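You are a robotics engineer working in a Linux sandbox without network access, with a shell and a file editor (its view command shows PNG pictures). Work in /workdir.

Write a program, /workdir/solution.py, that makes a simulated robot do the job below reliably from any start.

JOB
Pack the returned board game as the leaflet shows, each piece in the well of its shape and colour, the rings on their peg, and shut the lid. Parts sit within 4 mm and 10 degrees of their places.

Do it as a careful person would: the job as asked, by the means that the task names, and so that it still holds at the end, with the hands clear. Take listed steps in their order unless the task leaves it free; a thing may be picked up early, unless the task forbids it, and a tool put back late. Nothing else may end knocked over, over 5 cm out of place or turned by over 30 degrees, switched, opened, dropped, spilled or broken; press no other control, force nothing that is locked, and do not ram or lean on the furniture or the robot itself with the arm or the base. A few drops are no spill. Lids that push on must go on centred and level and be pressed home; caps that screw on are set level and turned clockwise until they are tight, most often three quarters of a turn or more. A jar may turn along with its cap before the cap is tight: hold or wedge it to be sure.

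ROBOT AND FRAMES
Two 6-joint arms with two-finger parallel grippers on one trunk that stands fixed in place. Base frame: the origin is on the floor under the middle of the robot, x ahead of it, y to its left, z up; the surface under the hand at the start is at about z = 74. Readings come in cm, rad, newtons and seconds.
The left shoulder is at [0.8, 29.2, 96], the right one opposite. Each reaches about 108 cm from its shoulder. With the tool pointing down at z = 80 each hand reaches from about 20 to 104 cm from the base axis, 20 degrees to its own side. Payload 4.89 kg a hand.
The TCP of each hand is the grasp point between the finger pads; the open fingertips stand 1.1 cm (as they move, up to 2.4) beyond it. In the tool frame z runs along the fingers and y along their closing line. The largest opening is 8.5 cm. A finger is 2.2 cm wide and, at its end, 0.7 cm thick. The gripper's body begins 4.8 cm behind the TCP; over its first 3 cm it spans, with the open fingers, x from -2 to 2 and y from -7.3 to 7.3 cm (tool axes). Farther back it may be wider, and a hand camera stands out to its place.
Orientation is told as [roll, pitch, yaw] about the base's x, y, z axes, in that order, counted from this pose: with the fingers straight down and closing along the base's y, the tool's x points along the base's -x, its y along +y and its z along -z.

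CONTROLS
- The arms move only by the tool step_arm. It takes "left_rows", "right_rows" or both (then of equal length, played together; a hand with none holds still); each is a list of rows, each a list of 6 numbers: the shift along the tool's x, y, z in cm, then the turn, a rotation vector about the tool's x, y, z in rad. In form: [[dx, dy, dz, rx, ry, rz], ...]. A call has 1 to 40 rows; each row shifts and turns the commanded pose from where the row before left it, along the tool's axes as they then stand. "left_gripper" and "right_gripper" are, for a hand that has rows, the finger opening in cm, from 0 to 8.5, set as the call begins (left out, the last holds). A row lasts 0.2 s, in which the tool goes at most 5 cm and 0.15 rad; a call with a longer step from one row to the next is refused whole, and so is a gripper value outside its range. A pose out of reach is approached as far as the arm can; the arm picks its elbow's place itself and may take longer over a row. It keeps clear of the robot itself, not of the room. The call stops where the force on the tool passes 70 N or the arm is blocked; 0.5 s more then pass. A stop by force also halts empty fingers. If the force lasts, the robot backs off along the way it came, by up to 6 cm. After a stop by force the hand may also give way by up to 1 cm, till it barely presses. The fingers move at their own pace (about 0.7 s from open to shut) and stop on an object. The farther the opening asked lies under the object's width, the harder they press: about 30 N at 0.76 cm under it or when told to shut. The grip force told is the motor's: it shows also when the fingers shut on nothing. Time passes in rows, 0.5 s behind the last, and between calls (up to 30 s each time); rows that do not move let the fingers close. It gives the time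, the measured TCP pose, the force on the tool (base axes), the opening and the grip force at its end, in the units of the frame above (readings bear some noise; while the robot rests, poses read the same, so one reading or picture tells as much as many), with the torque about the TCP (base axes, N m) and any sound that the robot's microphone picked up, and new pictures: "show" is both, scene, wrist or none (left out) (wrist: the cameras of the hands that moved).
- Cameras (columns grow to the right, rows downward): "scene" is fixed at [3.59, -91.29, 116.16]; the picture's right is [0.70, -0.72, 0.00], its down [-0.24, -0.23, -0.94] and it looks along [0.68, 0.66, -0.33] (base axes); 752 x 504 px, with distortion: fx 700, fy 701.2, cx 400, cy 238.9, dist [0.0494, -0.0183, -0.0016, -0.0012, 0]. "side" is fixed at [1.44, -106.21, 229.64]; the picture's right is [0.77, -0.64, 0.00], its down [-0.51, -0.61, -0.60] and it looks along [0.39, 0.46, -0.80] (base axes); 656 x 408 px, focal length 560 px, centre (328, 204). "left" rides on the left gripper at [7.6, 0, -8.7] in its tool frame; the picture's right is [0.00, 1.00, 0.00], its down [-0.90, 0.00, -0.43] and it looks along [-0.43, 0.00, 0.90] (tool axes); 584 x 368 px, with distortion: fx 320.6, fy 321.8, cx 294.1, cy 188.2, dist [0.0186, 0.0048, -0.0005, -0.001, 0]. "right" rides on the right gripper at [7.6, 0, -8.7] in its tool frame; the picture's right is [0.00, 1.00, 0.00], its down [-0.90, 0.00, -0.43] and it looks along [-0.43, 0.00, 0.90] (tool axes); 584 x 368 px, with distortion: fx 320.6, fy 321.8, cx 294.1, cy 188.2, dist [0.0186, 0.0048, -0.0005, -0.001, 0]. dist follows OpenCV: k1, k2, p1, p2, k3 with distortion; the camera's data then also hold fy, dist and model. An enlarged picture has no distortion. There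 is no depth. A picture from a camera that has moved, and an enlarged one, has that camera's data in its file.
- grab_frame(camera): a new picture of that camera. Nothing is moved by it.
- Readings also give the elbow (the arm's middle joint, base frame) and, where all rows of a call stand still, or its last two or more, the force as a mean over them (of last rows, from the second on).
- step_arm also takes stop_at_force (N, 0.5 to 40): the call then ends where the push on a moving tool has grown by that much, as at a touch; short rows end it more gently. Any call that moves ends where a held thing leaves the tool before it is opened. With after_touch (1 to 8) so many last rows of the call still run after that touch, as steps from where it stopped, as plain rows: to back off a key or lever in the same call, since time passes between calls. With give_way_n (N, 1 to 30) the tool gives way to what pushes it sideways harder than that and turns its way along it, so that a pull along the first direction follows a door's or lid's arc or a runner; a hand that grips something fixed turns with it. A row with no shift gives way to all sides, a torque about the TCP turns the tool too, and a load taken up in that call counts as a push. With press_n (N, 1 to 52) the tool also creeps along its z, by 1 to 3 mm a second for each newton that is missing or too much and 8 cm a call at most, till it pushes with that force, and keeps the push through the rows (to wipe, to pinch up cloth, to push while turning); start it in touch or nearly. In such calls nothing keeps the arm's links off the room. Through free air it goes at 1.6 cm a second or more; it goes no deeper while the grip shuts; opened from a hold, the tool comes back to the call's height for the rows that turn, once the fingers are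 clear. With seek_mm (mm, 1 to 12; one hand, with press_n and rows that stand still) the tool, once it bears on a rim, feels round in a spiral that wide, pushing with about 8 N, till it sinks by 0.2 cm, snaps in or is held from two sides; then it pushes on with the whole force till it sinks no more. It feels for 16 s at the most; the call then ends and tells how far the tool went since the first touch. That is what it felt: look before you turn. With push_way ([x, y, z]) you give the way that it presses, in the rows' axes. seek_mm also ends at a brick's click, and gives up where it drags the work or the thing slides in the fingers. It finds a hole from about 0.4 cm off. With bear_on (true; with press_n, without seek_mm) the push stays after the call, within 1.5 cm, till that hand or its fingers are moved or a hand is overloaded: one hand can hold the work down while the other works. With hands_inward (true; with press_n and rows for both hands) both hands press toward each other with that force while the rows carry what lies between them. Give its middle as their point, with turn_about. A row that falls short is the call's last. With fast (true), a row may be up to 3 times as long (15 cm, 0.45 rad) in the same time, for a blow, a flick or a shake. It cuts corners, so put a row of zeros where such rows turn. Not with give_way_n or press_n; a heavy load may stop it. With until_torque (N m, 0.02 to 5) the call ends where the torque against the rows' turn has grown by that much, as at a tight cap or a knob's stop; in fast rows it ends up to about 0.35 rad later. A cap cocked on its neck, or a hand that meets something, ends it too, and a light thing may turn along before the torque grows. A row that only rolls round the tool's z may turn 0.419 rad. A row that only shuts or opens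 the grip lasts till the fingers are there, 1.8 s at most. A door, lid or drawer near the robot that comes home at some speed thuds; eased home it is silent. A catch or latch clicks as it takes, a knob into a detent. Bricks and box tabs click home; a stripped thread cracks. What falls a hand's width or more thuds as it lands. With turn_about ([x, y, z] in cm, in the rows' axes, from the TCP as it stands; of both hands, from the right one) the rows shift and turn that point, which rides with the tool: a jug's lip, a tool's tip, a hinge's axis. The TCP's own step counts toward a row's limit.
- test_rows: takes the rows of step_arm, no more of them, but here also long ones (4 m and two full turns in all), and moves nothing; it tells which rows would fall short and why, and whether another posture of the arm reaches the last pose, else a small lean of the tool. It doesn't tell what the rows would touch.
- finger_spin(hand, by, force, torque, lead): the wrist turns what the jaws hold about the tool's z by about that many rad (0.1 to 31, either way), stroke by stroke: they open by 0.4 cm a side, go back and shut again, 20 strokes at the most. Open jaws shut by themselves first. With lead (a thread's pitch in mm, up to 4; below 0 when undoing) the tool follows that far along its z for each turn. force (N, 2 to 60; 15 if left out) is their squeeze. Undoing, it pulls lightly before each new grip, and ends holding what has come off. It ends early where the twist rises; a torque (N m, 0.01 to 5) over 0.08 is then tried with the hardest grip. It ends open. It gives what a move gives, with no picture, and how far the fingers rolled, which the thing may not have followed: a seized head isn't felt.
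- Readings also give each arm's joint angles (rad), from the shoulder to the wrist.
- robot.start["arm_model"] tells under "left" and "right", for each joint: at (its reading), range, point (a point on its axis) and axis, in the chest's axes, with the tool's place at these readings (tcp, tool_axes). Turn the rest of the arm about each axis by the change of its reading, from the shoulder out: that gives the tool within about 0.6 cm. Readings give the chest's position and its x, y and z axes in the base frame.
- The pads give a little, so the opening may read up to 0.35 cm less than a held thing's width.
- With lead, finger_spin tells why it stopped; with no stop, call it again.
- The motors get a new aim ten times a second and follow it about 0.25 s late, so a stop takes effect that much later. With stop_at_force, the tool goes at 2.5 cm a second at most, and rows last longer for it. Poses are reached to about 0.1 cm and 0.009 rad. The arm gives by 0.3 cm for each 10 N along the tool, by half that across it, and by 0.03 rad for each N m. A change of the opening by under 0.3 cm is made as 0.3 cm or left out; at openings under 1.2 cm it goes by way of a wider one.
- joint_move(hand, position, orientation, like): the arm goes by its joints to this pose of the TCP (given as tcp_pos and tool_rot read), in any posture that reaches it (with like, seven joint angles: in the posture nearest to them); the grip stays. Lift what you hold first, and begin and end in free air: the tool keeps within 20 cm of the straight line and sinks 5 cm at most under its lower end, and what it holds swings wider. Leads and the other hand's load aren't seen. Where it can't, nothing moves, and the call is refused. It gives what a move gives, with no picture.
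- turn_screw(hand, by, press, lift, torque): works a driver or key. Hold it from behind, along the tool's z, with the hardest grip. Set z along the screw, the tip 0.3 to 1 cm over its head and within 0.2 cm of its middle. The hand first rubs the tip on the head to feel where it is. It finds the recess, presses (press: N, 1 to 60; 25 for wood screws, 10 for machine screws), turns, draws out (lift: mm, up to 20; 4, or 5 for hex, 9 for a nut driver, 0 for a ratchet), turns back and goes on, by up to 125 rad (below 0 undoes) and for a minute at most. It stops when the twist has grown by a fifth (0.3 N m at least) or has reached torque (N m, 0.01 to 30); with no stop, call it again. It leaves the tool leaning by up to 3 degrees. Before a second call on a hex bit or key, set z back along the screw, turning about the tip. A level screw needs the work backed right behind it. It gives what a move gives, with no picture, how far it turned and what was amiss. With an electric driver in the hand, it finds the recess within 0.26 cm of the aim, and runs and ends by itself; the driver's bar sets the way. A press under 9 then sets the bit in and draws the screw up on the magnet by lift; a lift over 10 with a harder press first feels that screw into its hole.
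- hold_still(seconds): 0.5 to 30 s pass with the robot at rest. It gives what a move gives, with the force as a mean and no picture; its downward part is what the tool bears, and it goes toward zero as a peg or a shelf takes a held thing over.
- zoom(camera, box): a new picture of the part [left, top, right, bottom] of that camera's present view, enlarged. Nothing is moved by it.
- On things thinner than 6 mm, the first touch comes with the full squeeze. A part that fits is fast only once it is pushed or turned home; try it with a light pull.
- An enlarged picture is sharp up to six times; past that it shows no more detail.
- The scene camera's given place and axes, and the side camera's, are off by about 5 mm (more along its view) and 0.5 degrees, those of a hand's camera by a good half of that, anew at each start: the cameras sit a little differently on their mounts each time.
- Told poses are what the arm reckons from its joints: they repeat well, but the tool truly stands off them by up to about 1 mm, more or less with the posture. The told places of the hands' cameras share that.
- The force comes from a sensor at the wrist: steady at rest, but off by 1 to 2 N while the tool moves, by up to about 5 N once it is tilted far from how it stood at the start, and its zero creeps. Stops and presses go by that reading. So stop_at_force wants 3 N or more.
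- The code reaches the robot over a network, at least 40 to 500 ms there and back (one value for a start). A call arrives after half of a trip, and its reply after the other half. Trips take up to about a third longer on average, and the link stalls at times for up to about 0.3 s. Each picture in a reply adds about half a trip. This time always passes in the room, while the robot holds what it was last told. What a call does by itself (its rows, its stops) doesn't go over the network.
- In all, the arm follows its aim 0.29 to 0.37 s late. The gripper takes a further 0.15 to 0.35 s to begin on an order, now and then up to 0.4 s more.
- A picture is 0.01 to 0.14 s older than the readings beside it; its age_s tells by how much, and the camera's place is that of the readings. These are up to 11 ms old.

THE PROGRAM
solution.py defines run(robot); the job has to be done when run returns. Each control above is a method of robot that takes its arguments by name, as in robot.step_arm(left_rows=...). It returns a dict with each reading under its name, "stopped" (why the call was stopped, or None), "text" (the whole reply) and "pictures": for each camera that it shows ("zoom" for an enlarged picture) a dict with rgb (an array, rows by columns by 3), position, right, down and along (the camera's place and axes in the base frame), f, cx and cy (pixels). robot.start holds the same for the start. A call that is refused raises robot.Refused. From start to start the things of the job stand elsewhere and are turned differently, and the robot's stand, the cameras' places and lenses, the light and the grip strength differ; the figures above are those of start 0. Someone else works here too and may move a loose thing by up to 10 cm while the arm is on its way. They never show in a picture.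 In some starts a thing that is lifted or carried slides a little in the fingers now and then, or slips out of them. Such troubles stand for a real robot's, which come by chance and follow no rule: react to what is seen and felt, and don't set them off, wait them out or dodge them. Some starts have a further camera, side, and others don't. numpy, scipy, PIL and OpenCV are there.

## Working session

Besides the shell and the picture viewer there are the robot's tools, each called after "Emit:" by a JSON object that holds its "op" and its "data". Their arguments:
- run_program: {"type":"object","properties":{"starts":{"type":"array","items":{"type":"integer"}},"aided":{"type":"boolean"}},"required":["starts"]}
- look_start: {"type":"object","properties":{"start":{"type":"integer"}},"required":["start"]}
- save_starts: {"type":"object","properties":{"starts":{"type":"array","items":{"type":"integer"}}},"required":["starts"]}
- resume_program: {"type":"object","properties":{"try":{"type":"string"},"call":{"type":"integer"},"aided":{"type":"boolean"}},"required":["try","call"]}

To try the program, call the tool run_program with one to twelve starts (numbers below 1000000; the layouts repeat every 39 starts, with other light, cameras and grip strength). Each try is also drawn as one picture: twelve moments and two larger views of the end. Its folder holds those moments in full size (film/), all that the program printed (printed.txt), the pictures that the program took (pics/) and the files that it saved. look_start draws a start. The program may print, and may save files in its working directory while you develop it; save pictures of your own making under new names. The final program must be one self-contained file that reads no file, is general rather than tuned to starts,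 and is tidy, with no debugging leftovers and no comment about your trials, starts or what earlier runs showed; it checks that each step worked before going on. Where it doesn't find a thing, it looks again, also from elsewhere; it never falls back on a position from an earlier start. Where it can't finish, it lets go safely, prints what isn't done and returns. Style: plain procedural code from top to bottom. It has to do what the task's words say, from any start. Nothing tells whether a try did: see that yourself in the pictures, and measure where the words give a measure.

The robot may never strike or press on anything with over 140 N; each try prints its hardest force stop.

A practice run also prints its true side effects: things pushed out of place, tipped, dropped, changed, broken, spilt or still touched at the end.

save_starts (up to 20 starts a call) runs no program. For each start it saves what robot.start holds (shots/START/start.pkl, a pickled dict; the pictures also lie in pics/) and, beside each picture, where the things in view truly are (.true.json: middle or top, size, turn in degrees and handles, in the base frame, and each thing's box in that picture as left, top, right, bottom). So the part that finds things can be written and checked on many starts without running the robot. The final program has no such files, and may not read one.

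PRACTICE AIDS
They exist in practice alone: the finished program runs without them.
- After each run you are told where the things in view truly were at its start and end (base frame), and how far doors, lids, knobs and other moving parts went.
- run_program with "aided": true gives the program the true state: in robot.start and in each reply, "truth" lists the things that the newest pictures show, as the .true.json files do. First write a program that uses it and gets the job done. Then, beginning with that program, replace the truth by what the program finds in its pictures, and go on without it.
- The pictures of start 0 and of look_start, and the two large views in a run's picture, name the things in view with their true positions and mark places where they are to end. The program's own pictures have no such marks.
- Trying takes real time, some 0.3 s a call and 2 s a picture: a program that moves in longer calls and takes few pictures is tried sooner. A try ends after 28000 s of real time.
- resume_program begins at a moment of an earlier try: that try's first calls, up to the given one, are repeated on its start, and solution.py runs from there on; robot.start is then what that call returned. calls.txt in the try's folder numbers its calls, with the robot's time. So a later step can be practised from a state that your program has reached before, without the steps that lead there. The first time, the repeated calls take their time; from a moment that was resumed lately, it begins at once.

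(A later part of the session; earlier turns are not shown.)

Emit:
{"op": "run_program", "data": {"starts": [11,21,22,35,25,26,27,28,29,31,32,34]}}

```text
start 11: the program ran to its end; ended at 2602 s after 863 calls; force stops 0; side effects: none; picture: runs/019_start11/film.png
truly, at the start (base frame, cm): wooden game case middle [91.0, -12.7, 76.2], turned 175.0 degrees; purple card pack middle [92.0, 4.8, 76.1], turned -100.0 degrees; teal card pack middle [82.7, -59.5, 76.1], turned 145.0 degrees; white die middle [65.6, -9.6, 74.9], turned 92.0 degrees; white die middle [75.7, 2.6, 74.9], turned -100.0 degrees; red boat middle [68.2, -3.2, 75.3], turned 157.0 degrees; blue boat middle [84.8, -42.9, 75.3], turned -81.0 degrees; green boat middle [88.9, 12.5, 75.3], turned -9.0 degrees; yellow boat middle [95.1, -55.2, 75.3], turned -80.0 degrees; island tile middle [83.3, 40.2, 74.9], turned 49.0 degrees; island tile middle [103.3, -32.5, 74.9], turned -148.0 degrees; island tile middle [80.2, 18.8, 74.9], turned 27.0 degrees; life ring middle [67.7, 8.7, 74.5], turned 1.0 degrees; life ring middle [71.8, 14.5, 74.5], turned 10.0 degrees; life ring middle [89.8, -64.2, 74.5], turned -24.0 degrees; sand timer middle [83.8, -50.9, 76.2], turned -107.0 degrees
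truly, at the end (base frame, cm): wooden game case middle [87.5, -15.3, 76.2], turned -165.0 degrees; purple card pack middle [96.4, -5.6, 76.7], turned -165.0 degrees; teal card pack middle [87.7, -7.9, 76.7], turned -165.0 degrees; white die middle [80.0, -9.8, 75.5], turned 105.0 degrees; white die middle [74.5, -11.3, 75.5], turned -75.0 degrees; red boat middle [97.9, -10.3, 75.9], turned -165.0 degrees; blue boat middle [90.6, -12.2, 75.9], turned -165.0 degrees; green boat middle [83.2, -14.2, 75.9], turned -165.0 degrees; yellow boat middle [75.7, -16.2, 75.9], turned -165.0 degrees; island tile middle [86.8, -18.4, 75.5], turned 15.0 degrees; island tile middle [93.2, -16.7, 75.5], turned 134.0 degrees; island tile middle [99.6, -15.1, 75.5], turned 20.0 degrees; life ring middle [77.2, -22.0, 75.1], turned -12.0 degrees; life ring middle [77.2, -22.0, 76.1], turned 2.0 degrees; life ring middle [77.2, -22.2, 77.1], turned -24.0 degrees; sand timer middle [69.8, -0.6, 75.2], turned -90.0 degrees
The black sand timer slipped out of the fingers.
The black sand timer slipped out of the fingers.
CRASH budget
Took 2601 s real, 863 calls

start 21: the program ran to its end; ended at 1248 s after 437 calls; force stops 0; side effects: none; picture: runs/019_start21/film.png
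truly, at the start (base frame, cm): wooden game case middle [78.1, -5.5, 76.2], turned -89.0 degrees; purple card pack middle [63.3, 35.9, 76.1], turned -8.0 degrees; teal card pack middle [70.7, -30.0, 76.1], turned 64.0 degrees; white die middle [82.8, 23.4, 74.9], turned -99.0 degrees; white die middle [95.8, 43.0, 74.9], turned 166.0 degrees; red boat middle [62.2, 14.6, 75.3], turned 128.0 degrees; blue boat middle [83.5, -40.1, 75.3], turned -23.0 degrees; green boat middle [84.8, 31.0, 75.3], turned -168.0 degrees; yellow boat middle [99.8, -19.6, 75.3], turned 108.0 degrees; island tile middle [63.8, 30.4, 74.9], turned -104.0 degrees; island tile middle [59.1, -26.8, 74.9], turned -81.0 degrees; island tile middle [92.6, 35.0, 74.9], turned -8.0 degrees; life ring middle [75.3, 21.1, 74.5], turned 28.0 degrees; life ring middle [62.1, 22.9, 74.5], turned -142.0 degrees; life ring middle [63.1, -39.9, 74.5], turned -132.0 degrees; sand timer middle [70.2, -42.0, 76.2], turned -27.0 degrees
truly, at the end (base frame, cm): wooden game case middle [78.1, -5.6, 76.2], turned -89.0 degrees; purple card pack middle [70.8, 5.3, 76.7], turned -90.0 degrees; teal card pack middle [70.9, -3.4, 76.7], turned 91.0 degrees; white die middle [71.1, -17.2, 75.5], turned -89.0 degrees; white die middle [71.0, -11.5, 75.5], turned -179.0 degrees; red boat middle [75.7, 6.0, 75.9], turned -90.0 degrees; blue boat middle [75.9, -1.8, 75.9], turned -89.0 degrees; green boat middle [75.9, -9.4, 75.9], turned -89.0 degrees; island tile middle [80.7, 6.3, 75.5], turned -89.0 degrees; island tile middle [80.9, -7.0, 75.5], turned -90.0 degrees; island tile middle [80.9, -0.3, 75.5], turned -29.0 degrees; life ring middle [82.3, -17.1, 77.1], turned 30.0 degrees; life ring middle [82.3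, -17.1, 76.1], turned -140.0 degrees; life ring middle [82.3, -17.1, 75.1], turned -132.0 degrees; sand timer middle [81.0, -12.0, 76.8], turned -30.0 degrees; red beacon middle [85.4, 6.3, 76.7], turned -96.0 degrees
Took 1287 s real, 437 calls

start 22: the program ran to its end; ended at 1474 s after 498 calls; force stops 0; side effects: none; picture: runs/019_start22/film.png
truly, at the start (base frame, cm): wooden game case middle [77.6, -2.6, 76.2], turned -87.0 degrees; purple card pack middle [63.2, 38.9, 76.1], turned -13.0 degrees; teal card pack middle [61.3, -11.3, 76.1], turned 87.0 degrees; white die middle [91.6, 39.2, 74.9], turned -177.0 degrees; white die middle [81.5, 49.8, 74.9], turned -22.0 degrees; red boat middle [92.1, 47.9, 75.3], turned 58.0 degrees; blue boat middle [69.5, -30.6, 75.3], turned 70.0 degrees; green boat middle [94.8, 17.6, 75.3], turned -121.0 degrees; yellow boat middle [77.6, -37.0, 75.3], turned -176.0 degrees; island tile middle [64.4, 19.9, 74.9], turned -140.0 degrees; island tile middle [67.7, -46.3, 74.9], turned 24.0 degrees; island tile middle [76.1, 44.5, 74.9], turned 160.0 degrees; life ring middle [68.9, 27.3, 74.5], turned 15.0 degrees; life ring middle [82.4, 22.1, 74.5], turned -17.0 degrees; life ring middle [62.1, -29.2, 74.5], turned 144.0 degrees; sand timer middle [101.3, -22.5, 76.2], turned -179.0 degrees
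truly, at the end (base frame, cm): wooden game case middle [77.6, -2.6, 76.2], turned -87.0 degrees; purple card pack middle [69.8, 7.9, 76.7], turned -86.0 degrees; teal card pack middle [70.3, -0.9, 76.7], turned 93.0 degrees; white die middle [70.8, -8.8, 75.5], turned -177.0 degrees; white die middle [71.2, -14.5, 75.5], turned 3.0 degrees; red boat middle [74.7, 8.7, 75.9], turned -87.0 degrees; blue boat middle [75.2, 1.0, 75.9], turned -86.0 degrees; green boat middle [75.7, -6.6, 75.9], turned -87.0 degrees; yellow boat middle [76.1, -14.3, 75.9], turned -87.0 degrees; island tile middle [79.8, 9.3, 75.5], turned -147.0 degrees; island tile middle [80.4, -3.9, 75.5], turned -27.0 degrees; island tile middle [80.1, 2.7, 75.5], turned 153.0 degrees; life ring middle [82.3, -14.0, 76.1], turned 19.0 degrees; life ring middle [82.3, -14.0, 77.1], turned -22.0 degrees; life ring middle [82.3, -13.9, 75.1], turned 147.0 degrees; sand timer middle [80.7, -8.8, 76.8], turned 154.0 degrees
The orange ring slipped out of the fingers.
Took 1549 s real, 498 calls

start 35: the program ran to its end; ended at 1171 s after 473 calls; force stops 0; side effects: none; picture: runs/019_start35/film.png
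truly, at the start (base frame, cm): wooden game case middle [73.7, 4.7, 76.2], turned -95.0 degrees; purple card pack middle [64.8, 28.1, 76.1], turned -37.0 degrees; teal card pack middle [81.4, -20.5, 76.1], turned 76.0 degrees; white die middle [63.7, 34.3, 74.9], turned -86.0 degrees; white die middle [76.0, 47.5, 74.9], turned -6.0 degrees; red boat middle [71.6, 39.4, 75.3], turned -61.0 degrees; blue boat middle [56.0, -5.1, 75.3], turned -102.0 degrees; green boat middle [93.1, 16.7, 75.3], turned -108.0 degrees; yellow boat middle [63.2, -31.6, 75.3], turned 93.0 degrees; island tile middle [81.1, 43.6, 74.9], turned 9.0 degrees; island tile middle [70.3, -24.9, 74.9], turned 117.0 degrees; island tile middle [81.0, 36.1, 74.9], turned -76.0 degrees; life ring middle [76.2, 27.6, 74.5], turned -2.0 degrees; life ring middle [65.1, 51.4, 74.5], turned 144.0 degrees; life ring middle [56.9, -20.9, 74.5], turned 100.0 degrees; sand timer middle [87.8, -30.7, 76.2], turned 76.0 degrees
truly, at the end (base frame, cm): wooden game case middle [73.7, 4.8, 76.2], turned -95.0 degrees; purple card pack middle [67.5, 16.4, 76.7], turned -95.0 degrees; teal card pack middle [66.8, 7.7, 76.7], turned 85.0 degrees; white die middle [66.1, -0.2, 75.5], turned -95.0 degrees; white die middle [65.5, -5.9, 75.5], turned -5.0 degrees; red boat middle [72.6, 16.4, 75.9], turned -95.0 degrees; blue boat middle [71.9, 8.8, 75.9], turned -96.0 degrees; green boat middle [71.2, 1.2, 75.9], turned -95.0 degrees; yellow boat middle [70.4, -6.5, 75.9], turned -95.0 degrees; island tile middle [77.0, 9.7, 75.5], turned 25.0 degrees; island tile middle [76.4, 3.2, 75.5], turned 85.0 degrees; island tile middle [77.6, 16.3, 75.5], turned -95.0 degrees; life ring middle [76.7, -7.1, 76.1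], turned 7.0 degrees; life ring middle [76.6, -7.1, 77.1], turned 141.0 degrees; life ring middle [76.7, -7.1, 75.1], turned 94.0 degrees; sand timer middle [75.9, -1.8, 76.8], turned 85.0 degrees
Took 1210 s real, 473 calls

start 25: the program ran to its end; ended at 1048 s after 421 calls; force stops 0; side effects: none; picture: runs/019_start25/film.png
truly, at the start (base frame, cm): wooden game case middle [68.9, 5.7, 76.2], turned -92.0 degrees; purple card pack middle [70.2, 42.4, 76.1], turned 36.0 degrees; teal card pack middle [94.0, -17.6, 76.1], turned 76.0 degrees; white die middle [59.8, 47.4, 74.9], turned 80.0 degrees; white die middle [73.3, 56.1, 74.9], turned -13.0 degrees; red boat middle [64.6, 54.5, 75.3], turned 4.0 degrees; blue boat middle [68.1, -26.0, 75.3], turned 73.0 degrees; green boat middle [77.4, 37.4, 75.3], turned -111.0 degrees; yellow boat middle [67.0, -43.6, 75.3], turned -143.0 degrees; island tile middle [58.9, 28.6, 74.9], turned -3.0 degrees; island tile middle [58.8, -25.0, 74.9], turned -8.0 degrees; island tile middle [83.8, 43.4, 74.9], turned 117.0 degrees; life ring middle [61.3, 36.4, 74.5], turned 89.0 degrees; life ring middle [91.4, 46.1, 74.5], turned 92.0 degrees; life ring middle [70.8, -34.7, 74.5], turned -114.0 degrees; sand timer middle [81.8, -29.4, 76.2], turned 51.0 degrees
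truly, at the end (base frame, cm): wooden game case middle [68.9, 5.7, 76.2], turned -92.0 degrees; purple card pack middle [62.0, 17.0, 76.7], turned 90.0 degrees; teal card pack middle [61.8, 8.2, 76.7], turned 89.0 degrees; white die middle [61.5, 0.1, 75.5], turned 88.0 degrees; white die middle [61.4, -5.6, 75.5], turned -2.0 degrees; red boat middle [67.1, 17.2, 75.9], turned -91.0 degrees; blue boat middle [66.8, 9.6, 75.9], turned -92.0 degrees; green boat middle [66.6, 1.8, 75.9], turned -92.0 degrees; yellow boat middle [66.3, -5.8, 75.9], turned -92.0 degrees; island tile middle [72.1, 17.4, 75.5], turned -32.0 degrees; island tile middle [71.6, 4.2, 75.5], turned 28.0 degrees; island tile middle [71.9, 10.8, 75.5], turned 149.0 degrees; life ring middle [72.5, -6.0, 76.1], turned 87.0 degrees; life ring middle [72.6, -6.0, 77.1], turned 105.0 degrees; life ring middle [72.5, -6.1, 75.1], turned -117.0 degrees; sand timer middle [71.5, -0.8, 76.8], turned 29.0 degrees
Took 1032 s real, 421 calls

start 26: the program ran to its end; ended at 1091 s after 432 calls; force stops 0; side effects: none; picture: runs/019_start26/film.png
truly, at the start (base frame, cm): wooden game case middle [79.1, -7.0, 76.2], turned -89.0 degrees; purple card pack middle [79.1, 16.5, 76.1], turned -10.0 degrees; teal card pack middle [82.2, -36.5, 76.1], turned -162.0 degrees; white die middle [63.9, 11.7, 74.9], turned 100.0 degrees; white die middle [80.3, 26.7, 74.9], turned -114.0 degrees; red boat middle [64.4, 25.9, 75.3], turned 172.0 degrees; blue boat middle [74.6, -39.8, 75.3], turned -120.0 degrees; green boat middle [93.4, 29.9, 75.3], turned 132.0 degrees; yellow boat middle [81.2, -45.1, 75.3], turned -154.0 degrees; island tile middle [87.6, 17.1, 74.9],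 turned -30.0 degrees; island tile middle [90.2, -37.6, 74.9], turned 93.0 degrees; island tile middle [66.8, 37.6, 74.9], turned 135.0 degrees; life ring middle [86.1, 28.8, 74.5], turned -165.0 degrees; life ring middle [67.4, 17.9, 74.5], turned 4.0 degrees; life ring middle [66.6, -40.8, 74.5], turned 80.0 degrees; sand timer middle [70.2, -48.3, 76.2], turned 59.0 degrees
truly, at the end (base frame, cm): wooden game case middle [79.1, -7.1, 76.2], turned -89.0 degrees; purple card pack middle [71.7, 3.7, 76.7], turned -89.0 degrees; teal card pack middle [71.9, -5.0, 76.7], turned -89.0 degrees; white die middle [71.9, -12.9, 75.5], turned 91.0 degrees; white die middle [72.2, -18.7, 75.5], turned -89.0 degrees; red boat middle [76.7, 4.4, 75.9], turned -89.0 degrees; blue boat middle [76.8, -3.2, 75.9], turned -89.0 degrees; green boat middle [76.9, -11.0, 75.9], turned -88.0 degrees; yellow boat middle [77.2, -18.6, 75.9], turned -89.0 degrees; island tile middle [81.7, 4.8, 75.5], turned -29.0 degrees; island tile middle [82.0, -8.4, 75.5], turned 91.0 degrees; island tile middle [81.8, -1.8, 75.5], turned 151.0 degrees; life ring middle [83.3, -18.6, 77.1], turned -164.0 degrees; life ring middle [83.4, -18.6, 76.1], turned 5.0 degrees; life ring middle [83.3, -18.6, 75.1], turned 80.0 degrees; sand timer middle [82.0, -13.4, 76.8], turned 31.0 degrees
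Took 1083 s real, 432 calls

start 27: the program ran to its end; ended at 1419 s after 481 calls; force stops 0; side effects: none; picture: runs/019_start27/film.png
truly, at the start (base frame, cm): wooden game case middle [84.0, 1.1, 76.2], turned -92.0 degrees; purple card pack middle [74.6, 50.5, 76.1], turned 125.0 degrees; teal card pack middle [96.6, -24.3, 76.1], turned 87.0 degrees; white die middle [68.8, 2.2, 74.9], turned 85.0 degrees; white die middle [71.9, 42.6, 74.9], turned 129.0 degrees; red boat middle [79.9, 27.9, 75.3], turned -81.0 degrees; blue boat middle [67.7, -43.4, 75.3], turned 94.0 degrees; green boat middle [85.9, 28.4, 75.3], turned 22.0 degrees; yellow boat middle [69.4, -28.0, 75.3], turned 63.0 degrees; island tile middle [67.2, 13.9, 74.9], turned -38.0 degrees; island tile middle [77.7, -35.6, 74.9], turned -173.0 degrees; island tile middle [89.6, 49.0, 74.9], turned -75.0 degrees; life ring middle [87.5, 37.3, 74.5], turned -83.0 degrees; life ring middle [97.8, 39.0, 74.5], turned -116.0 degrees; life ring middle [101.6, -34.2, 74.5], turned -172.0 degrees; sand timer middle [79.0, -25.0, 76.2], turned 150.0 degrees
truly, at the end (base frame, cm): wooden game case middle [84.0, 1.1, 76.2], turned -92.0 degrees; purple card pack middle [77.3, 12.4, 76.7], turned 88.0 degrees; teal card pack middle [77.0, 3.7, 76.7], turned 87.0 degrees; white die middle [76.5, -4.4, 75.5], turned 88.0 degrees; white die middle [76.3, -10.0, 75.5], turned 88.0 degrees; red boat middle [82.3, 12.8, 75.9], turned -93.0 degrees; blue boat middle [82.0, 5.1, 75.9], turned -92.0 degrees; green boat middle [81.7, -2.6, 75.9], turned -92.0 degrees; yellow boat middle [81.3, -10.3, 75.9], turned -93.0 degrees; island tile middle [87.3, 12.9, 75.5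], turned -33.0 degrees; island tile middle [86.8, -0.4, 75.5], turned 148.0 degrees; island tile middle [87.0, 6.3, 75.5], turned -93.0 degrees; life ring middle [87.5, -10.7, 75.1], turned -100.0 degrees; life ring middle [87.5, -10.5, 76.1], turned -115.0 degrees; life ring middle [87.5, -10.6, 77.1], turned -20.0 degrees; sand timer middle [86.5, -5.4, 76.8], turned 147.0 degrees
The teal card pack slipped out of the fingers.
The orange ring slipped out of the fingers.
Took 1376 s real, 481 calls

start 28: the program ran to its end; ended at 1475 s after 489 calls; force stops 0; side effects: none; picture: runs/019_start28/film.png
truly, at the start (base frame, cm): wooden game case middle [73.9, 2.2, 76.2], turned -91.0 degrees; purple card pack middle [85.8, 36.0, 76.1], turned 166.0 degrees; teal card pack middle [58.1, -35.5, 76.1], turned 25.0 degrees; white die middle [62.5, 50.3, 74.9], turned 145.0 degrees; white die middle [75.0, 49.3, 74.9], turned -74.0 degrees; red boat middle [56.4, 35.7, 75.3], turned -114.0 degrees; blue boat middle [93.4, -35.4, 75.3], turned -59.0 degrees; green boat middle [57.0, 46.0, 75.3], turned -112.0 degrees; yellow boat middle [83.8, -49.6, 75.3], turned -114.0 degrees; island tile middle [75.2, 41.5, 74.9], turned -162.0 degrees; island tile middle [57.3, -5.0, 74.9], turned 148.0 degrees; island tile middle [71.8, 26.8, 74.9], turned -97.0 degrees; life ring middle [86.0, 49.6, 74.5], turned 21.0 degrees; life ring middle [79.7, 30.2, 74.5], turned 51.0 degrees; life ring middle [101.1, -18.1, 74.5], turned -89.0 degrees; sand timer middle [70.6, -31.3, 76.2], turned 129.0 degrees
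truly, at the end (base frame, cm): wooden game case middle [73.9, 2.3, 76.2], turned -92.0 degrees; purple card pack middle [67.1, 13.4, 76.7], turned 89.0 degrees; teal card pack middle [66.8, 4.7, 76.7], turned 89.0 degrees; white die middle [66.6, -3.3, 75.5], turned 178.0 degrees; white die middle [66.5, -8.9, 75.5], turned -91.0 degrees; red boat middle [72.1, 13.9, 75.9], turned -91.0 degrees; blue boat middle [71.8, 6.1, 75.9], turned -92.0 degrees; green boat middle [71.6, -1.6, 75.9], turned -92.0 degrees; yellow boat middle [71.4, -9.2, 75.9], turned -92.0 degrees; island tile middle [76.7, 0.8, 75.5], turned -152.0 degrees; island tile middle [76.8, 7.4, 75.5], turned 149.0 degrees; island tile middle [77.1, 14.0, 75.5], turned -92.0 degrees; life ring middle [77.6, -9.4, 76.1], turned 20.0 degrees; life ring middle [77.7, -9.4, 75.1], turned 66.0 degrees; life ring middle [77.6, -9.4, 77.1], turned -109.0 degrees; sand timer middle [76.6, -4.1, 76.8], turned 149.0 degrees
The orange ring slipped out of the fingers.
Took 1741 s real, 489 calls

start 29: the program ran to its end; ended at 1218 s after 438 calls; force stops 0; side effects: none; picture: runs/019_start29/film.png
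truly, at the start (base frame, cm): wooden game case middle [75.7, 5.5, 76.2], turned -103.0 degrees; purple card pack middle [80.2, 61.0, 76.1], turned 0.0 degrees; teal card pack middle [88.6, -37.7, 76.1], turned -136.0 degrees; white die middle [78.9, 54.0, 74.9], turned -95.0 degrees; white die middle [83.2, 36.5, 74.9], turned 17.0 degrees; red boat middle [88.7, 42.3, 75.3], turned 87.0 degrees; blue boat middle [77.4, -32.2, 75.3], turned 0.0 degrees; green boat middle [84.9, 29.4, 75.3], turned -142.0 degrees; yellow boat middle [77.9, -40.9, 75.3], turned 87.0 degrees; island tile middle [81.9, 47.5, 74.9], turned 163.0 degrees; island tile middle [54.1, -4.6, 74.9], turned -164.0 degrees; island tile middle [74.5, 34.7, 74.9], turned -59.0 degrees; life ring middle [53.2, 20.3, 74.5], turned -165.0 degrees; life ring middle [56.3, 50.1, 74.5], turned -35.0 degrees; life ring middle [57.2, -27.9, 74.5], turned 67.0 degrees; sand timer middle [78.0, -19.0, 76.2], turned 106.0 degrees
truly, at the end (base frame, cm): wooden game case middle [75.7, 5.5, 76.2], turned -103.0 degrees; purple card pack middle [71.1, 17.8, 76.7], turned 77.0 degrees; teal card pack middle [69.2, 9.2, 76.7], turned -103.0 degrees; white die middle [66.2, -4.1, 75.5], turned -103.0 degrees; white die middle [67.5, 1.4, 75.5], turned -13.0 degrees; red boat middle [76.1, 17.2, 75.9], turned -103.0 degrees; blue boat middle [74.4, 9.7, 75.9], turned -103.0 degrees; green boat middle [72.8, 2.2, 75.9], turned -103.0 degrees; yellow boat middle [71.1, -5.3, 75.9], turned -103.0 degrees; island tile middle [78.1, 3.5, 75.5], turned 138.0 degrees; island tile middle [79.6, 10.0, 75.5], turned -163.0 degrees; island tile middle [81.0, 16.3, 75.5], turned -43.0 degrees; life ring middle [77.1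, -6.7, 76.1], turned -163.0 degrees; life ring middle [77.1, -6.7, 77.1], turned -35.0 degrees; life ring middle [77.2, -6.7, 75.1], turned 68.0 degrees; sand timer middle [77.1, -1.4, 76.8], turned 78.0 degrees
Took 1204 s real, 438 calls

start 31: the program ran to its end; ended at 1223 s after 445 calls; force stops 0; side effects: none; picture: runs/019_start31/film.png
truly, at the start (base frame, cm): wooden game case middle [74.1, -8.4, 76.2], turned -94.0 degrees; purple card pack middle [58.6, 43.8, 76.1], turned 173.0 degrees; teal card pack middle [62.8, -34.5, 76.1], turned 36.0 degrees; white die middle [56.7, 2.0, 74.9], turned 138.0 degrees; white die middle [70.6, 35.3, 74.9], turned 115.0 degrees; red boat middle [74.3, 28.8, 75.3], turned -98.0 degrees; blue boat middle [94.3, -40.0, 75.3], turned -66.0 degrees; green boat middle [84.2, 28.9, 75.3], turned 8.0 degrees; yellow boat middle [83.1, -30.8, 75.3], turned -80.0 degrees; island tile middle [63.3, 27.6, 74.9], turned -161.0 degrees; island tile middle [75.2, -48.3, 74.9], turned -122.0 degrees; island tile middle [57.9, 9.2, 74.9], turned -98.0 degrees; life ring middle [69.5, 14.9, 74.5], turned 104.0 degrees; life ring middle [84.8, 14.5, 74.5], turned 113.0 degrees; life ring middle [87.5, -58.4, 74.5], turned -51.0 degrees; sand timer middle [75.5, -34.4, 76.2], turned -28.0 degrees
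truly, at the end (base frame, cm): wooden game case middle [74.1, -8.4, 76.2], turned -94.0 degrees; purple card pack middle [67.6, 3.0, 76.7], turned 86.0 degrees; teal card pack middle [67.1, -5.7, 76.7], turned 86.0 degrees; white die middle [66.4, -13.7, 75.5], turned 86.0 degrees; white die middle [66.1, -19.4, 75.5], turned 86.0 degrees; red boat middle [72.7, 3.3, 75.9], turned -94.0 degrees; green boat middle [71.7, -12.1, 75.9], turned -94.0 degrees; yellow boat middle [71.1, -19.8, 75.9], turned -94.0 degrees; island tile middle [77.2, -3.4, 75.5], turned -154.0 degrees; island tile middle [76.7, -10.0, 75.5], turned -154.0 degrees; island tile middle [77.7, 3.1, 75.5], turned -94.0 degrees; life ring middle [77.3, -20.2, 75.1], turned 100.0 degrees; life ring middle [77.3, -20.2, 77.1], turned 110.0 degrees; life ring middle [77.3, -20.2, 76.1], turned -55.0 degrees; sand timer middle [76.4, -14.9, 76.8], turned -34.0 degrees; red beacon middle [82.4, 2.9, 76.7], turned 106.0 degrees
The green island slipped out of the fingers.
Took 1230 s real, 445 calls

start 32: the program ran to its end; ended at 1085 s after 438 calls; force stops 0; side effects: none; picture: runs/019_start32/film.png
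truly, at the start (base frame, cm): wooden game case middle [69.3, -9.4, 76.2], turned -91.0 degrees; purple card pack middle [74.4, 30.1, 76.1], turned -51.0 degrees; teal card pack middle [72.8, -41.6, 76.1], turned -170.0 degrees; white die middle [73.0, 13.2, 74.9], turned 124.0 degrees; white die middle [60.3, 40.1, 74.9], turned 34.0 degrees; red boat middle [67.0, 14.6, 75.3], turned 130.0 degrees; blue boat middle [58.7, -30.7, 75.3], turned -158.0 degrees; green boat middle [55.9, 19.9, 75.3], turned 88.0 degrees; yellow boat middle [79.2, -51.5, 75.3], turned -171.0 degrees; island tile middle [76.6, 46.5, 74.9], turned 99.0 degrees; island tile middle [88.7, -57.7, 74.9], turned 3.0 degrees; island tile middle [68.4, 38.1, 74.9], turned -3.0 degrees; life ring middle [82.5, 28.0, 74.5], turned 72.0 degrees; life ring middle [79.8, 37.2, 74.5], turned -149.0 degrees; life ring middle [76.5, -58.5, 74.5], turned 40.0 degrees; sand timer middle [69.6, -32.8, 76.2], turned 8.0 degrees
truly, at the end (base frame, cm): wooden game case middle [69.3, -9.4, 76.2], turned -91.0 degrees; purple card pack middle [62.3, 1.8, 76.7], turned -91.0 degrees; teal card pack middle [62.2, -7.1, 76.7], turned -91.0 degrees; white die middle [61.9, -15.0, 75.5], turned 89.0 degrees; white die middle [61.9, -20.7, 75.5], turned -1.0 degrees; red boat middle [67.4, 2.2, 75.9], turned -91.0 degrees; green boat middle [67.1, -13.2, 75.9], turned -91.0 degrees; yellow boat middle [66.9, -20.9, 75.9], turned -91.0 degrees; island tile middle [72.3, -4.3, 75.5], turned 88.0 degrees; island tile middle [72.1, -10.7, 75.5], turned -31.0 degrees; island tile middle [72.4, 2.4, 75.5], turned -32.0 degrees; life ring middle [73.1, -21.0, 76.1], turned 54.0 degrees; life ring middle [73.0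, -21.0, 77.1], turned 151.0 degrees; life ring middle [73.1, -21.1, 75.1], turned 38.0 degrees; sand timer middle [72.0, -15.8, 76.8], turned 28.0 degrees; red beacon middle [77.2, 2.3, 76.7], turned -14.0 degrees
The white die slipped out of the fingers.
Took 1052 s real, 438 calls

start 34: the program ran to its end; ended at 1819 s after 602 calls; force stops 0; side effects: none; picture: runs/019_start34/film.png
truly, at the start (base frame, cm): wooden game case middle [82.6, -17.5, 76.2], turned 91.0 degrees; purple card pack middle [74.5, 5.4, 76.1], turned -88.0 degrees; teal card pack middle [66.9, -39.9, 76.1], turned 79.0 degrees; white die middle [80.0, 7.4, 74.9], turned 113.0 degrees; white die middle [76.5, 19.2, 74.9], turned 168.0 degrees; red boat middle [83.4, 16.0, 75.3], turned -171.0 degrees; blue boat middle [58.3, -44.6, 75.3], turned -84.0 degrees; green boat middle [81.3, 28.4, 75.3], turned 157.0 degrees; yellow boat middle [92.7, -48.7, 75.3], turned -33.0 degrees; island tile middle [60.4, 6.1, 74.9], turned -134.0 degrees; island tile middle [80.5, -51.7, 74.9], turned -32.0 degrees; island tile middle [68.6, 29.3, 74.9], turned 100.0 degrees; life ring middle [67.8, 39.0, 74.5], turned 49.0 degrees; life ring middle [63.3, 16.3, 74.5], turned -66.0 degrees; life ring middle [70.5, -63.3, 74.5], turned 154.0 degrees; sand timer middle [77.8, -39.4, 76.2], turned -7.0 degrees
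truly, at the end (base frame, cm): wooden game case middle [82.7, -17.6, 76.2], turned 91.0 degrees; purple card pack middle [90.0, -28.5, 76.7], turned -89.0 degrees; teal card pack middle [89.8, -19.7, 76.7], turned 91.0 degrees; white die middle [89.8, -11.6, 75.5], turned 91.0 degrees; white die middle [89.7, -5.9, 75.5], turned 155.0 degrees; red boat middle [85.0, -29.1, 75.9], turned 91.0 degrees; blue boat middle [85.0, -21.4, 75.9], turned 90.0 degrees; green boat middle [84.8, -13.6, 75.9], turned 91.0 degrees; yellow boat middle [84.7, -5.9, 75.9], turned 91.0 degrees; island tile middle [79.9, -22.7, 75.5], turned -150.0 degrees; island tile middle [79.9, -29.4, 75.5], turned -29.0 degrees; island tile middle [79.8, -16.2, 75.5], turned 151.0 degrees; life ring middle [78.4, -6.0, 76.1], turned 49.0 degrees; life ring middle [78.5, -6.1, 75.1], turned -65.0 degrees; life ring middle [78.5, -6.0, 77.1], turned 155.0 degrees; sand timer middle [79.7, -11.2, 76.8], turned -30.0 degrees
The white die slipped out of the fingers.
The white die slipped out of the fingers.
The yellow boat slipped out of the fingers.
The red beacon slipped out of the fingers.
Took 1777 s real, 602 calls
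```

```bash
cd /workdir && cp -r src src_v4 && grep -c thud runs/019_*/dev.txt; grep -n "thud" runs/019_*/dev.txt | cut -c1-120; grep "gap" runs/019_*/dev.txt; cat runs/019_start11/dev.txt | grep -v "picture at" | cut -c1-200 | tail -150
```

```text
runs/019_start11/dev.txt:0
runs/019_start21/dev.txt:1
runs/019_start22/dev.txt:0
runs/019_start25/dev.txt:1
runs/019_start26/dev.txt:1
runs/019_start27/dev.txt:1
runs/019_start28/dev.txt:1
runs/019_start29/dev.txt:1
runs/019_start31/dev.txt:1
runs/019_start32/dev.txt:1
runs/019_start34/dev.txt:1
runs/019_start35/dev.txt:1
runs/019_start21/dev.txt:347:  <call 429: ['heard: thud']>
runs/019_start25/dev.txt:333:  <call 412: ['heard: thud']>
runs/019_start26/dev.txt:349:  <call 424: ['heard: thud']>
runs/019_start27/dev.txt:382:  <call 472: ['heard: thud']>
runs/019_start28/dev.txt:374:  <call 480: ['heard: thud']>
runs/019_start29/dev.txt:357:  <call 429: ['heard: thud']>
runs/019_start31/dev.txt:349:  <call 437: ['heard: thud']>
runs/019_start32/dev.txt:350:  <call 430: ['heard: thud']>
runs/019_start34/dev.txt:430:  <call 593: ['heard: thud']>
runs/019_start35/dev.txt:374:  <call 464: ['heard: thud']>
runs/019_start21/dev.txt:   gap 0.11736939860696793
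runs/019_start22/dev.txt:   gap 0.20736939860695713
runs/019_start25/dev.txt:   gap 0.1673693986069651
runs/019_start26/dev.txt:   gap 0.19736939860695202
runs/019_start27/dev.txt:   gap 0.14736939860696907
runs/019_start28/dev.txt:   gap 0.15736939860695998
runs/019_start29/dev.txt:   gap 0.1673693986069793
runs/019_start31/dev.txt:   gap 0.14736939860696907
runs/019_start32/dev.txt:   gap 0.1873693986069611
runs/019_start34/dev.txt:   gap 0.1673693986069793
runs/019_start35/dev.txt:   gap 0.08736939860695259
   load 0.28 0.38 [-0.62 -0.04  1.09] [-0.    0.01  0.  ]
   relayed [69.8 -0.  75.1] 0.0
   sand [ 3.7 10.8]
   examine sand timer black 3 0.55 [ 11.1 -18.5   1.1] 91
   case 87 0.94 [0.02 0.03] 0.94
   sand [ 6.8 16.4]
   examine sand timer black 5 0.53 [ 11.2 -18.5   1.1] 91
   fit 0.58 False 0.02
   take left [69.7 -0. ] 0.53 0.02 0.02 0 5.5
   load 0.36 0.36 [-0.05 -0.03 -0.  ] [ 0. -0. -0.]
   relayed [83.8  3.9 75.1] 0.0
   case 67 0.99 [-0.   -0.08] 0.99
   sand [12.7  4.1]
   examine sand timer black 3 0.53 [ -3.6 -18.8   1.1] 90
   case 58 1.0 [-0.07  0.08] 1.0
   sand [18.1  7.6]
   examine sand timer black 5 0.54 [ -3.6 -18.7   1.1] 90
   fit 0.78 False 0.04
   take left [83.9  3.9] 0.54 0.04 0.03 0 5.5
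   load 0.29 0.29 [-0.08  0.03  0.  ] [ 0. -0.  0.]
   relayed [69.8 -0.  75.2] 0.0
   sand [ 3.  10.9]
   examine sand timer black 3 0.56 [ 11.1 -18.5   1.1] 90
   case 88 0.94 [ 0.08 -0.01] 0.94
   case 44 0.86 [0.05 0.  ] 0.86
   sand [ 4.5 18. ]
   examine sand timer black 5 0.52 [ 11.2 -18.6   1.1] 90
   fit 0.7 False 0.13
   take left [69.7 -0. ] 0.52 0.13 0.07 8 5.0
   load 0.19 0.34 [-0.45 -0.04  0.24] [-0.    0.03 -0.  ]
   relayed [83.8  4.1 75.1] 0.0
   case 47 0.97 [-0.04  0.  ] 0.97
   sand [ 4.5 10.6]
   examine sand timer black 3 0.53 [ -3.4 -19.    1.1] 90
   case 109 0.83 [-0.04 -0.01] 0.83
   case 117 0.87 [0.04 0.02] 0.87
   sand [18.6  6.7]
   examine sand timer black 5 0.53 [ -3.4 -19.1   1.1] 90
   fit 0.6 False 0.03
   take left [83.7  4.2] 0.53 0.03 0.01 0 5.2
   load 0.35 0.35 [ 0.03 -0.07 -0.  ] [-0. -0. -0.]
   relayed [69.9  0.1 75.1] 0.0
   case 48 0.87 [ 0.   -0.02] 0.87
   sand [ 3.7 11.2]
   examine sand timer black 3 0.49 [ 11.  -18.6   1.1] 90
   case 60 0.95 [-0.05 -0.03] 0.95
   case 95 0.94 [0.04 0.02] 0.94
   sand [ 7.6 17.2]
   examine sand timer black 5 0.51 [ 11.  -18.6   1.1] 90
   fit 0.64 False 0.08
   take left [69.9  0. ] 0.51 0.08 0.04 8 5.8
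   load 0.42 0.42 [ 0.03 -0.06 -0.  ] [ 0. -0.  0.]
   relayed [83.9  4.  75.2] 0.0
   case 50 1.0 [-0.02  0.01] 1.0
   sand [11.8  5.4]
   examine sand timer black 3 0.56 [ -1.4 -19.3   1.1] 90
   case 52 1.0 [-0.04 -0.06] 1.0
   case 112 0.96 [-0.03  0.11] 0.96
   sand [18.9  8.9]
   examine sand timer black 5 0.54 [ -1.5 -19.2   1.1] 90
   fit 0.65 False 0.14
   take left [81.7  3.9] 0.54 0.14 0.07 8 5.4
   load 0.19 0.49 [-0.55  0.02  0.85] [ 0.   -0.08  0.  ]
   relayed [69.8 -0.  74.1] 0.0
   case 89 0.95 [ 0.11 -0.08] 0.95
   sand [ 3.8 11.2]
   examine sand timer black 3 0.5 [ 13.4 -18.7   1.1] 90
   case 108 0.85 [0.02 0.02] 0.85
   sand [ 7.5 17. ]
   examine sand timer black 5 0.54 [ 13.4 -18.7   1.1] 90
orange ring 2225.7
   fit 0.98 True 0.01
   take right [67.5  9.2] 0.85 0.17 0.01 8 1.1
   load 0.95 0.95 [ 0.02 -0.06 -0.  ] [ 0. -0. -0.]
   case 101 0.86 [-0.09 -0.11] 0.86
   load 0.89 0.89 [-0.01 -0.06 -0.  ] [ 0. -0. -0.]
   case 98 0.88 [ 0.03 -0.03] 0.88
   entry [-0.    0.03  4.08]
   down stopped in row 29 [-0.03 -0.01 -0.02]
   case 110 0.91 [ 0.   -0.01] 0.91
   seated 0.8 [ 0.04 -0.01  0.  ] ring
orange ring 2284.9
   fit 0.98 True 0.01
   take right [71.8 14.5] 0.88 0.04 0.01 8 0.9
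   load 0.92 0.92 [-0.08 -0.04 -0.  ] [-0. -0. -0.]
   case 83 0.88 [0.01 0.03] 0.88
   load 0.92 0.92 [ 0.07 -0.08  0.  ] [ 0.  0. -0.]
   case 81 0.81 [-0.03 -0.02] 0.81
   entry [-0.02  0.07  3.06]
   down stopped in row 24 [ 0.   -0.   -0.03]
   case 111 0.91 [0.01 0.02] 0.91
   seated 0.82 [ 0.03 -0.03  0.  ] ring
orange ring 2326.4
   fit 0.96 True 0.01
   take right [ 89.8 -64.2] 0.85 0.04 0.01 8 1.1
   load 0.88 0.88 [ 0.03 -0.07 -0.  ] [ 0. -0. -0.]
   case 83 0.83 [-0.01 -0.01] 0.83
   load 0.91 0.91 [-0.04 -0.06 -0.  ] [-0. -0. -0.]
   case 83 0.76 [ 0.02 -0.  ] 0.76
   entry [-0.06 -0.05  2.05]
   down stopped in row 18 [-0.04 -0.02  0.  ]
   case 109 0.87 [-0.   -0.02] 0.87
   seated 0.81 [-0.02 -0.02  0.  ] ring
green island 2376.7
   fit 0.94 True 0.0
   take right [80.2 18.9] 0.89 0.11 0.02 32 5.2
   load 0.7 0.7 [0.04 0.05 0.  ] [-0.    0.   -0.01]
   case 60 0.94 [-0.02  0.02] 0.94
   load 0.65 0.65 [-0.01  0.03  0.  ] [-0. -0. -0.]
   case 60 0.91 [-0.01 -0.  ] 0.91
   entry [-0.07 -0.02  1.1 ]
   down stopped in row 7  [0.04 0.03 0.62]
   load 0.68 0.68 [-0.02  0.05 -0.  ] [ 0.   -0.   -0.01]
   case 63 0.96 [-0.03 -0.13] 0.96
   load 0.64 0.64 [0.02 0.07 0.  ] [-0.    0.   -0.01]
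   case 61 0.9 [ 0.01 -0.01] 0.9
   entry [ 0.08 -0.04  1.04]
   down stopped in row 11 [ 0.03 -0.    0.08]
   case 68 0.95 [ 0.05 -0.02] 0.95
   seated 1.0 [ 0.04 -0.   -0.01] island
green island 2438.7
   fit 0.93 True 0.0
   take right [68.1 30.1] 0.9 0.03 0.0 16 1.6
   load 1.0 1.0 [-0.03 -0.07  0.01] [-0.  0. -0.]
   case 165 0.84 [-0.03  0.03] 0.84
   load 0.96 0.96 [-0.01 -0.05  0.01] [ 0.  0. -0.]
   case 136 0.7 [ 0.04 -0.  ] 0.7
   entry [-0.    0.01  1.09]
   down stopped in row 11 [-0.02  0.01 -0.01]
   case 199 0.86 [-0.05 -0.01] 0.86
   seated 0.9 [ 0.01  0.01 -0.01] island
green island 2483.2
   fit 1.05 True 0.0
   take left [83.1 40.1] 0.99 0.26 0.01 32 5.1
   load 0.9 0.9 [0.04 0.03 0.  ] [-0.  0.  0.]
   case 190 0.91 [-0.05  0.27] 0.91
   load 0.88 0.88 [0.01 0.03 0.  ] [-0.  0.  0.]
   case 143 0.66 [-0.   -0.01] 0.66
   entry [-0.02 -0.01  1.12]
   down stopped in row 11 [-0.03  0.04 -0.05]
   case 184 0.92 [0.03 0.02] 0.92
   seated 0.91 [-0.01  0.02 -0.01] island
red beacon 2533.2
   fit 0.43 False 0.03
   examine beacon red 4 0.76 [ 7.3 37.5  2.1] 0
   examine beacon red 6 0.79 [ 7.3 37.5  2.1] 0
   take right [ 89.7 -53.2] 0 0.0 0.0 51 3.2
   fit 0.45 False 0.04
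CRASH budget
Took 2601 s real, 863 calls
```

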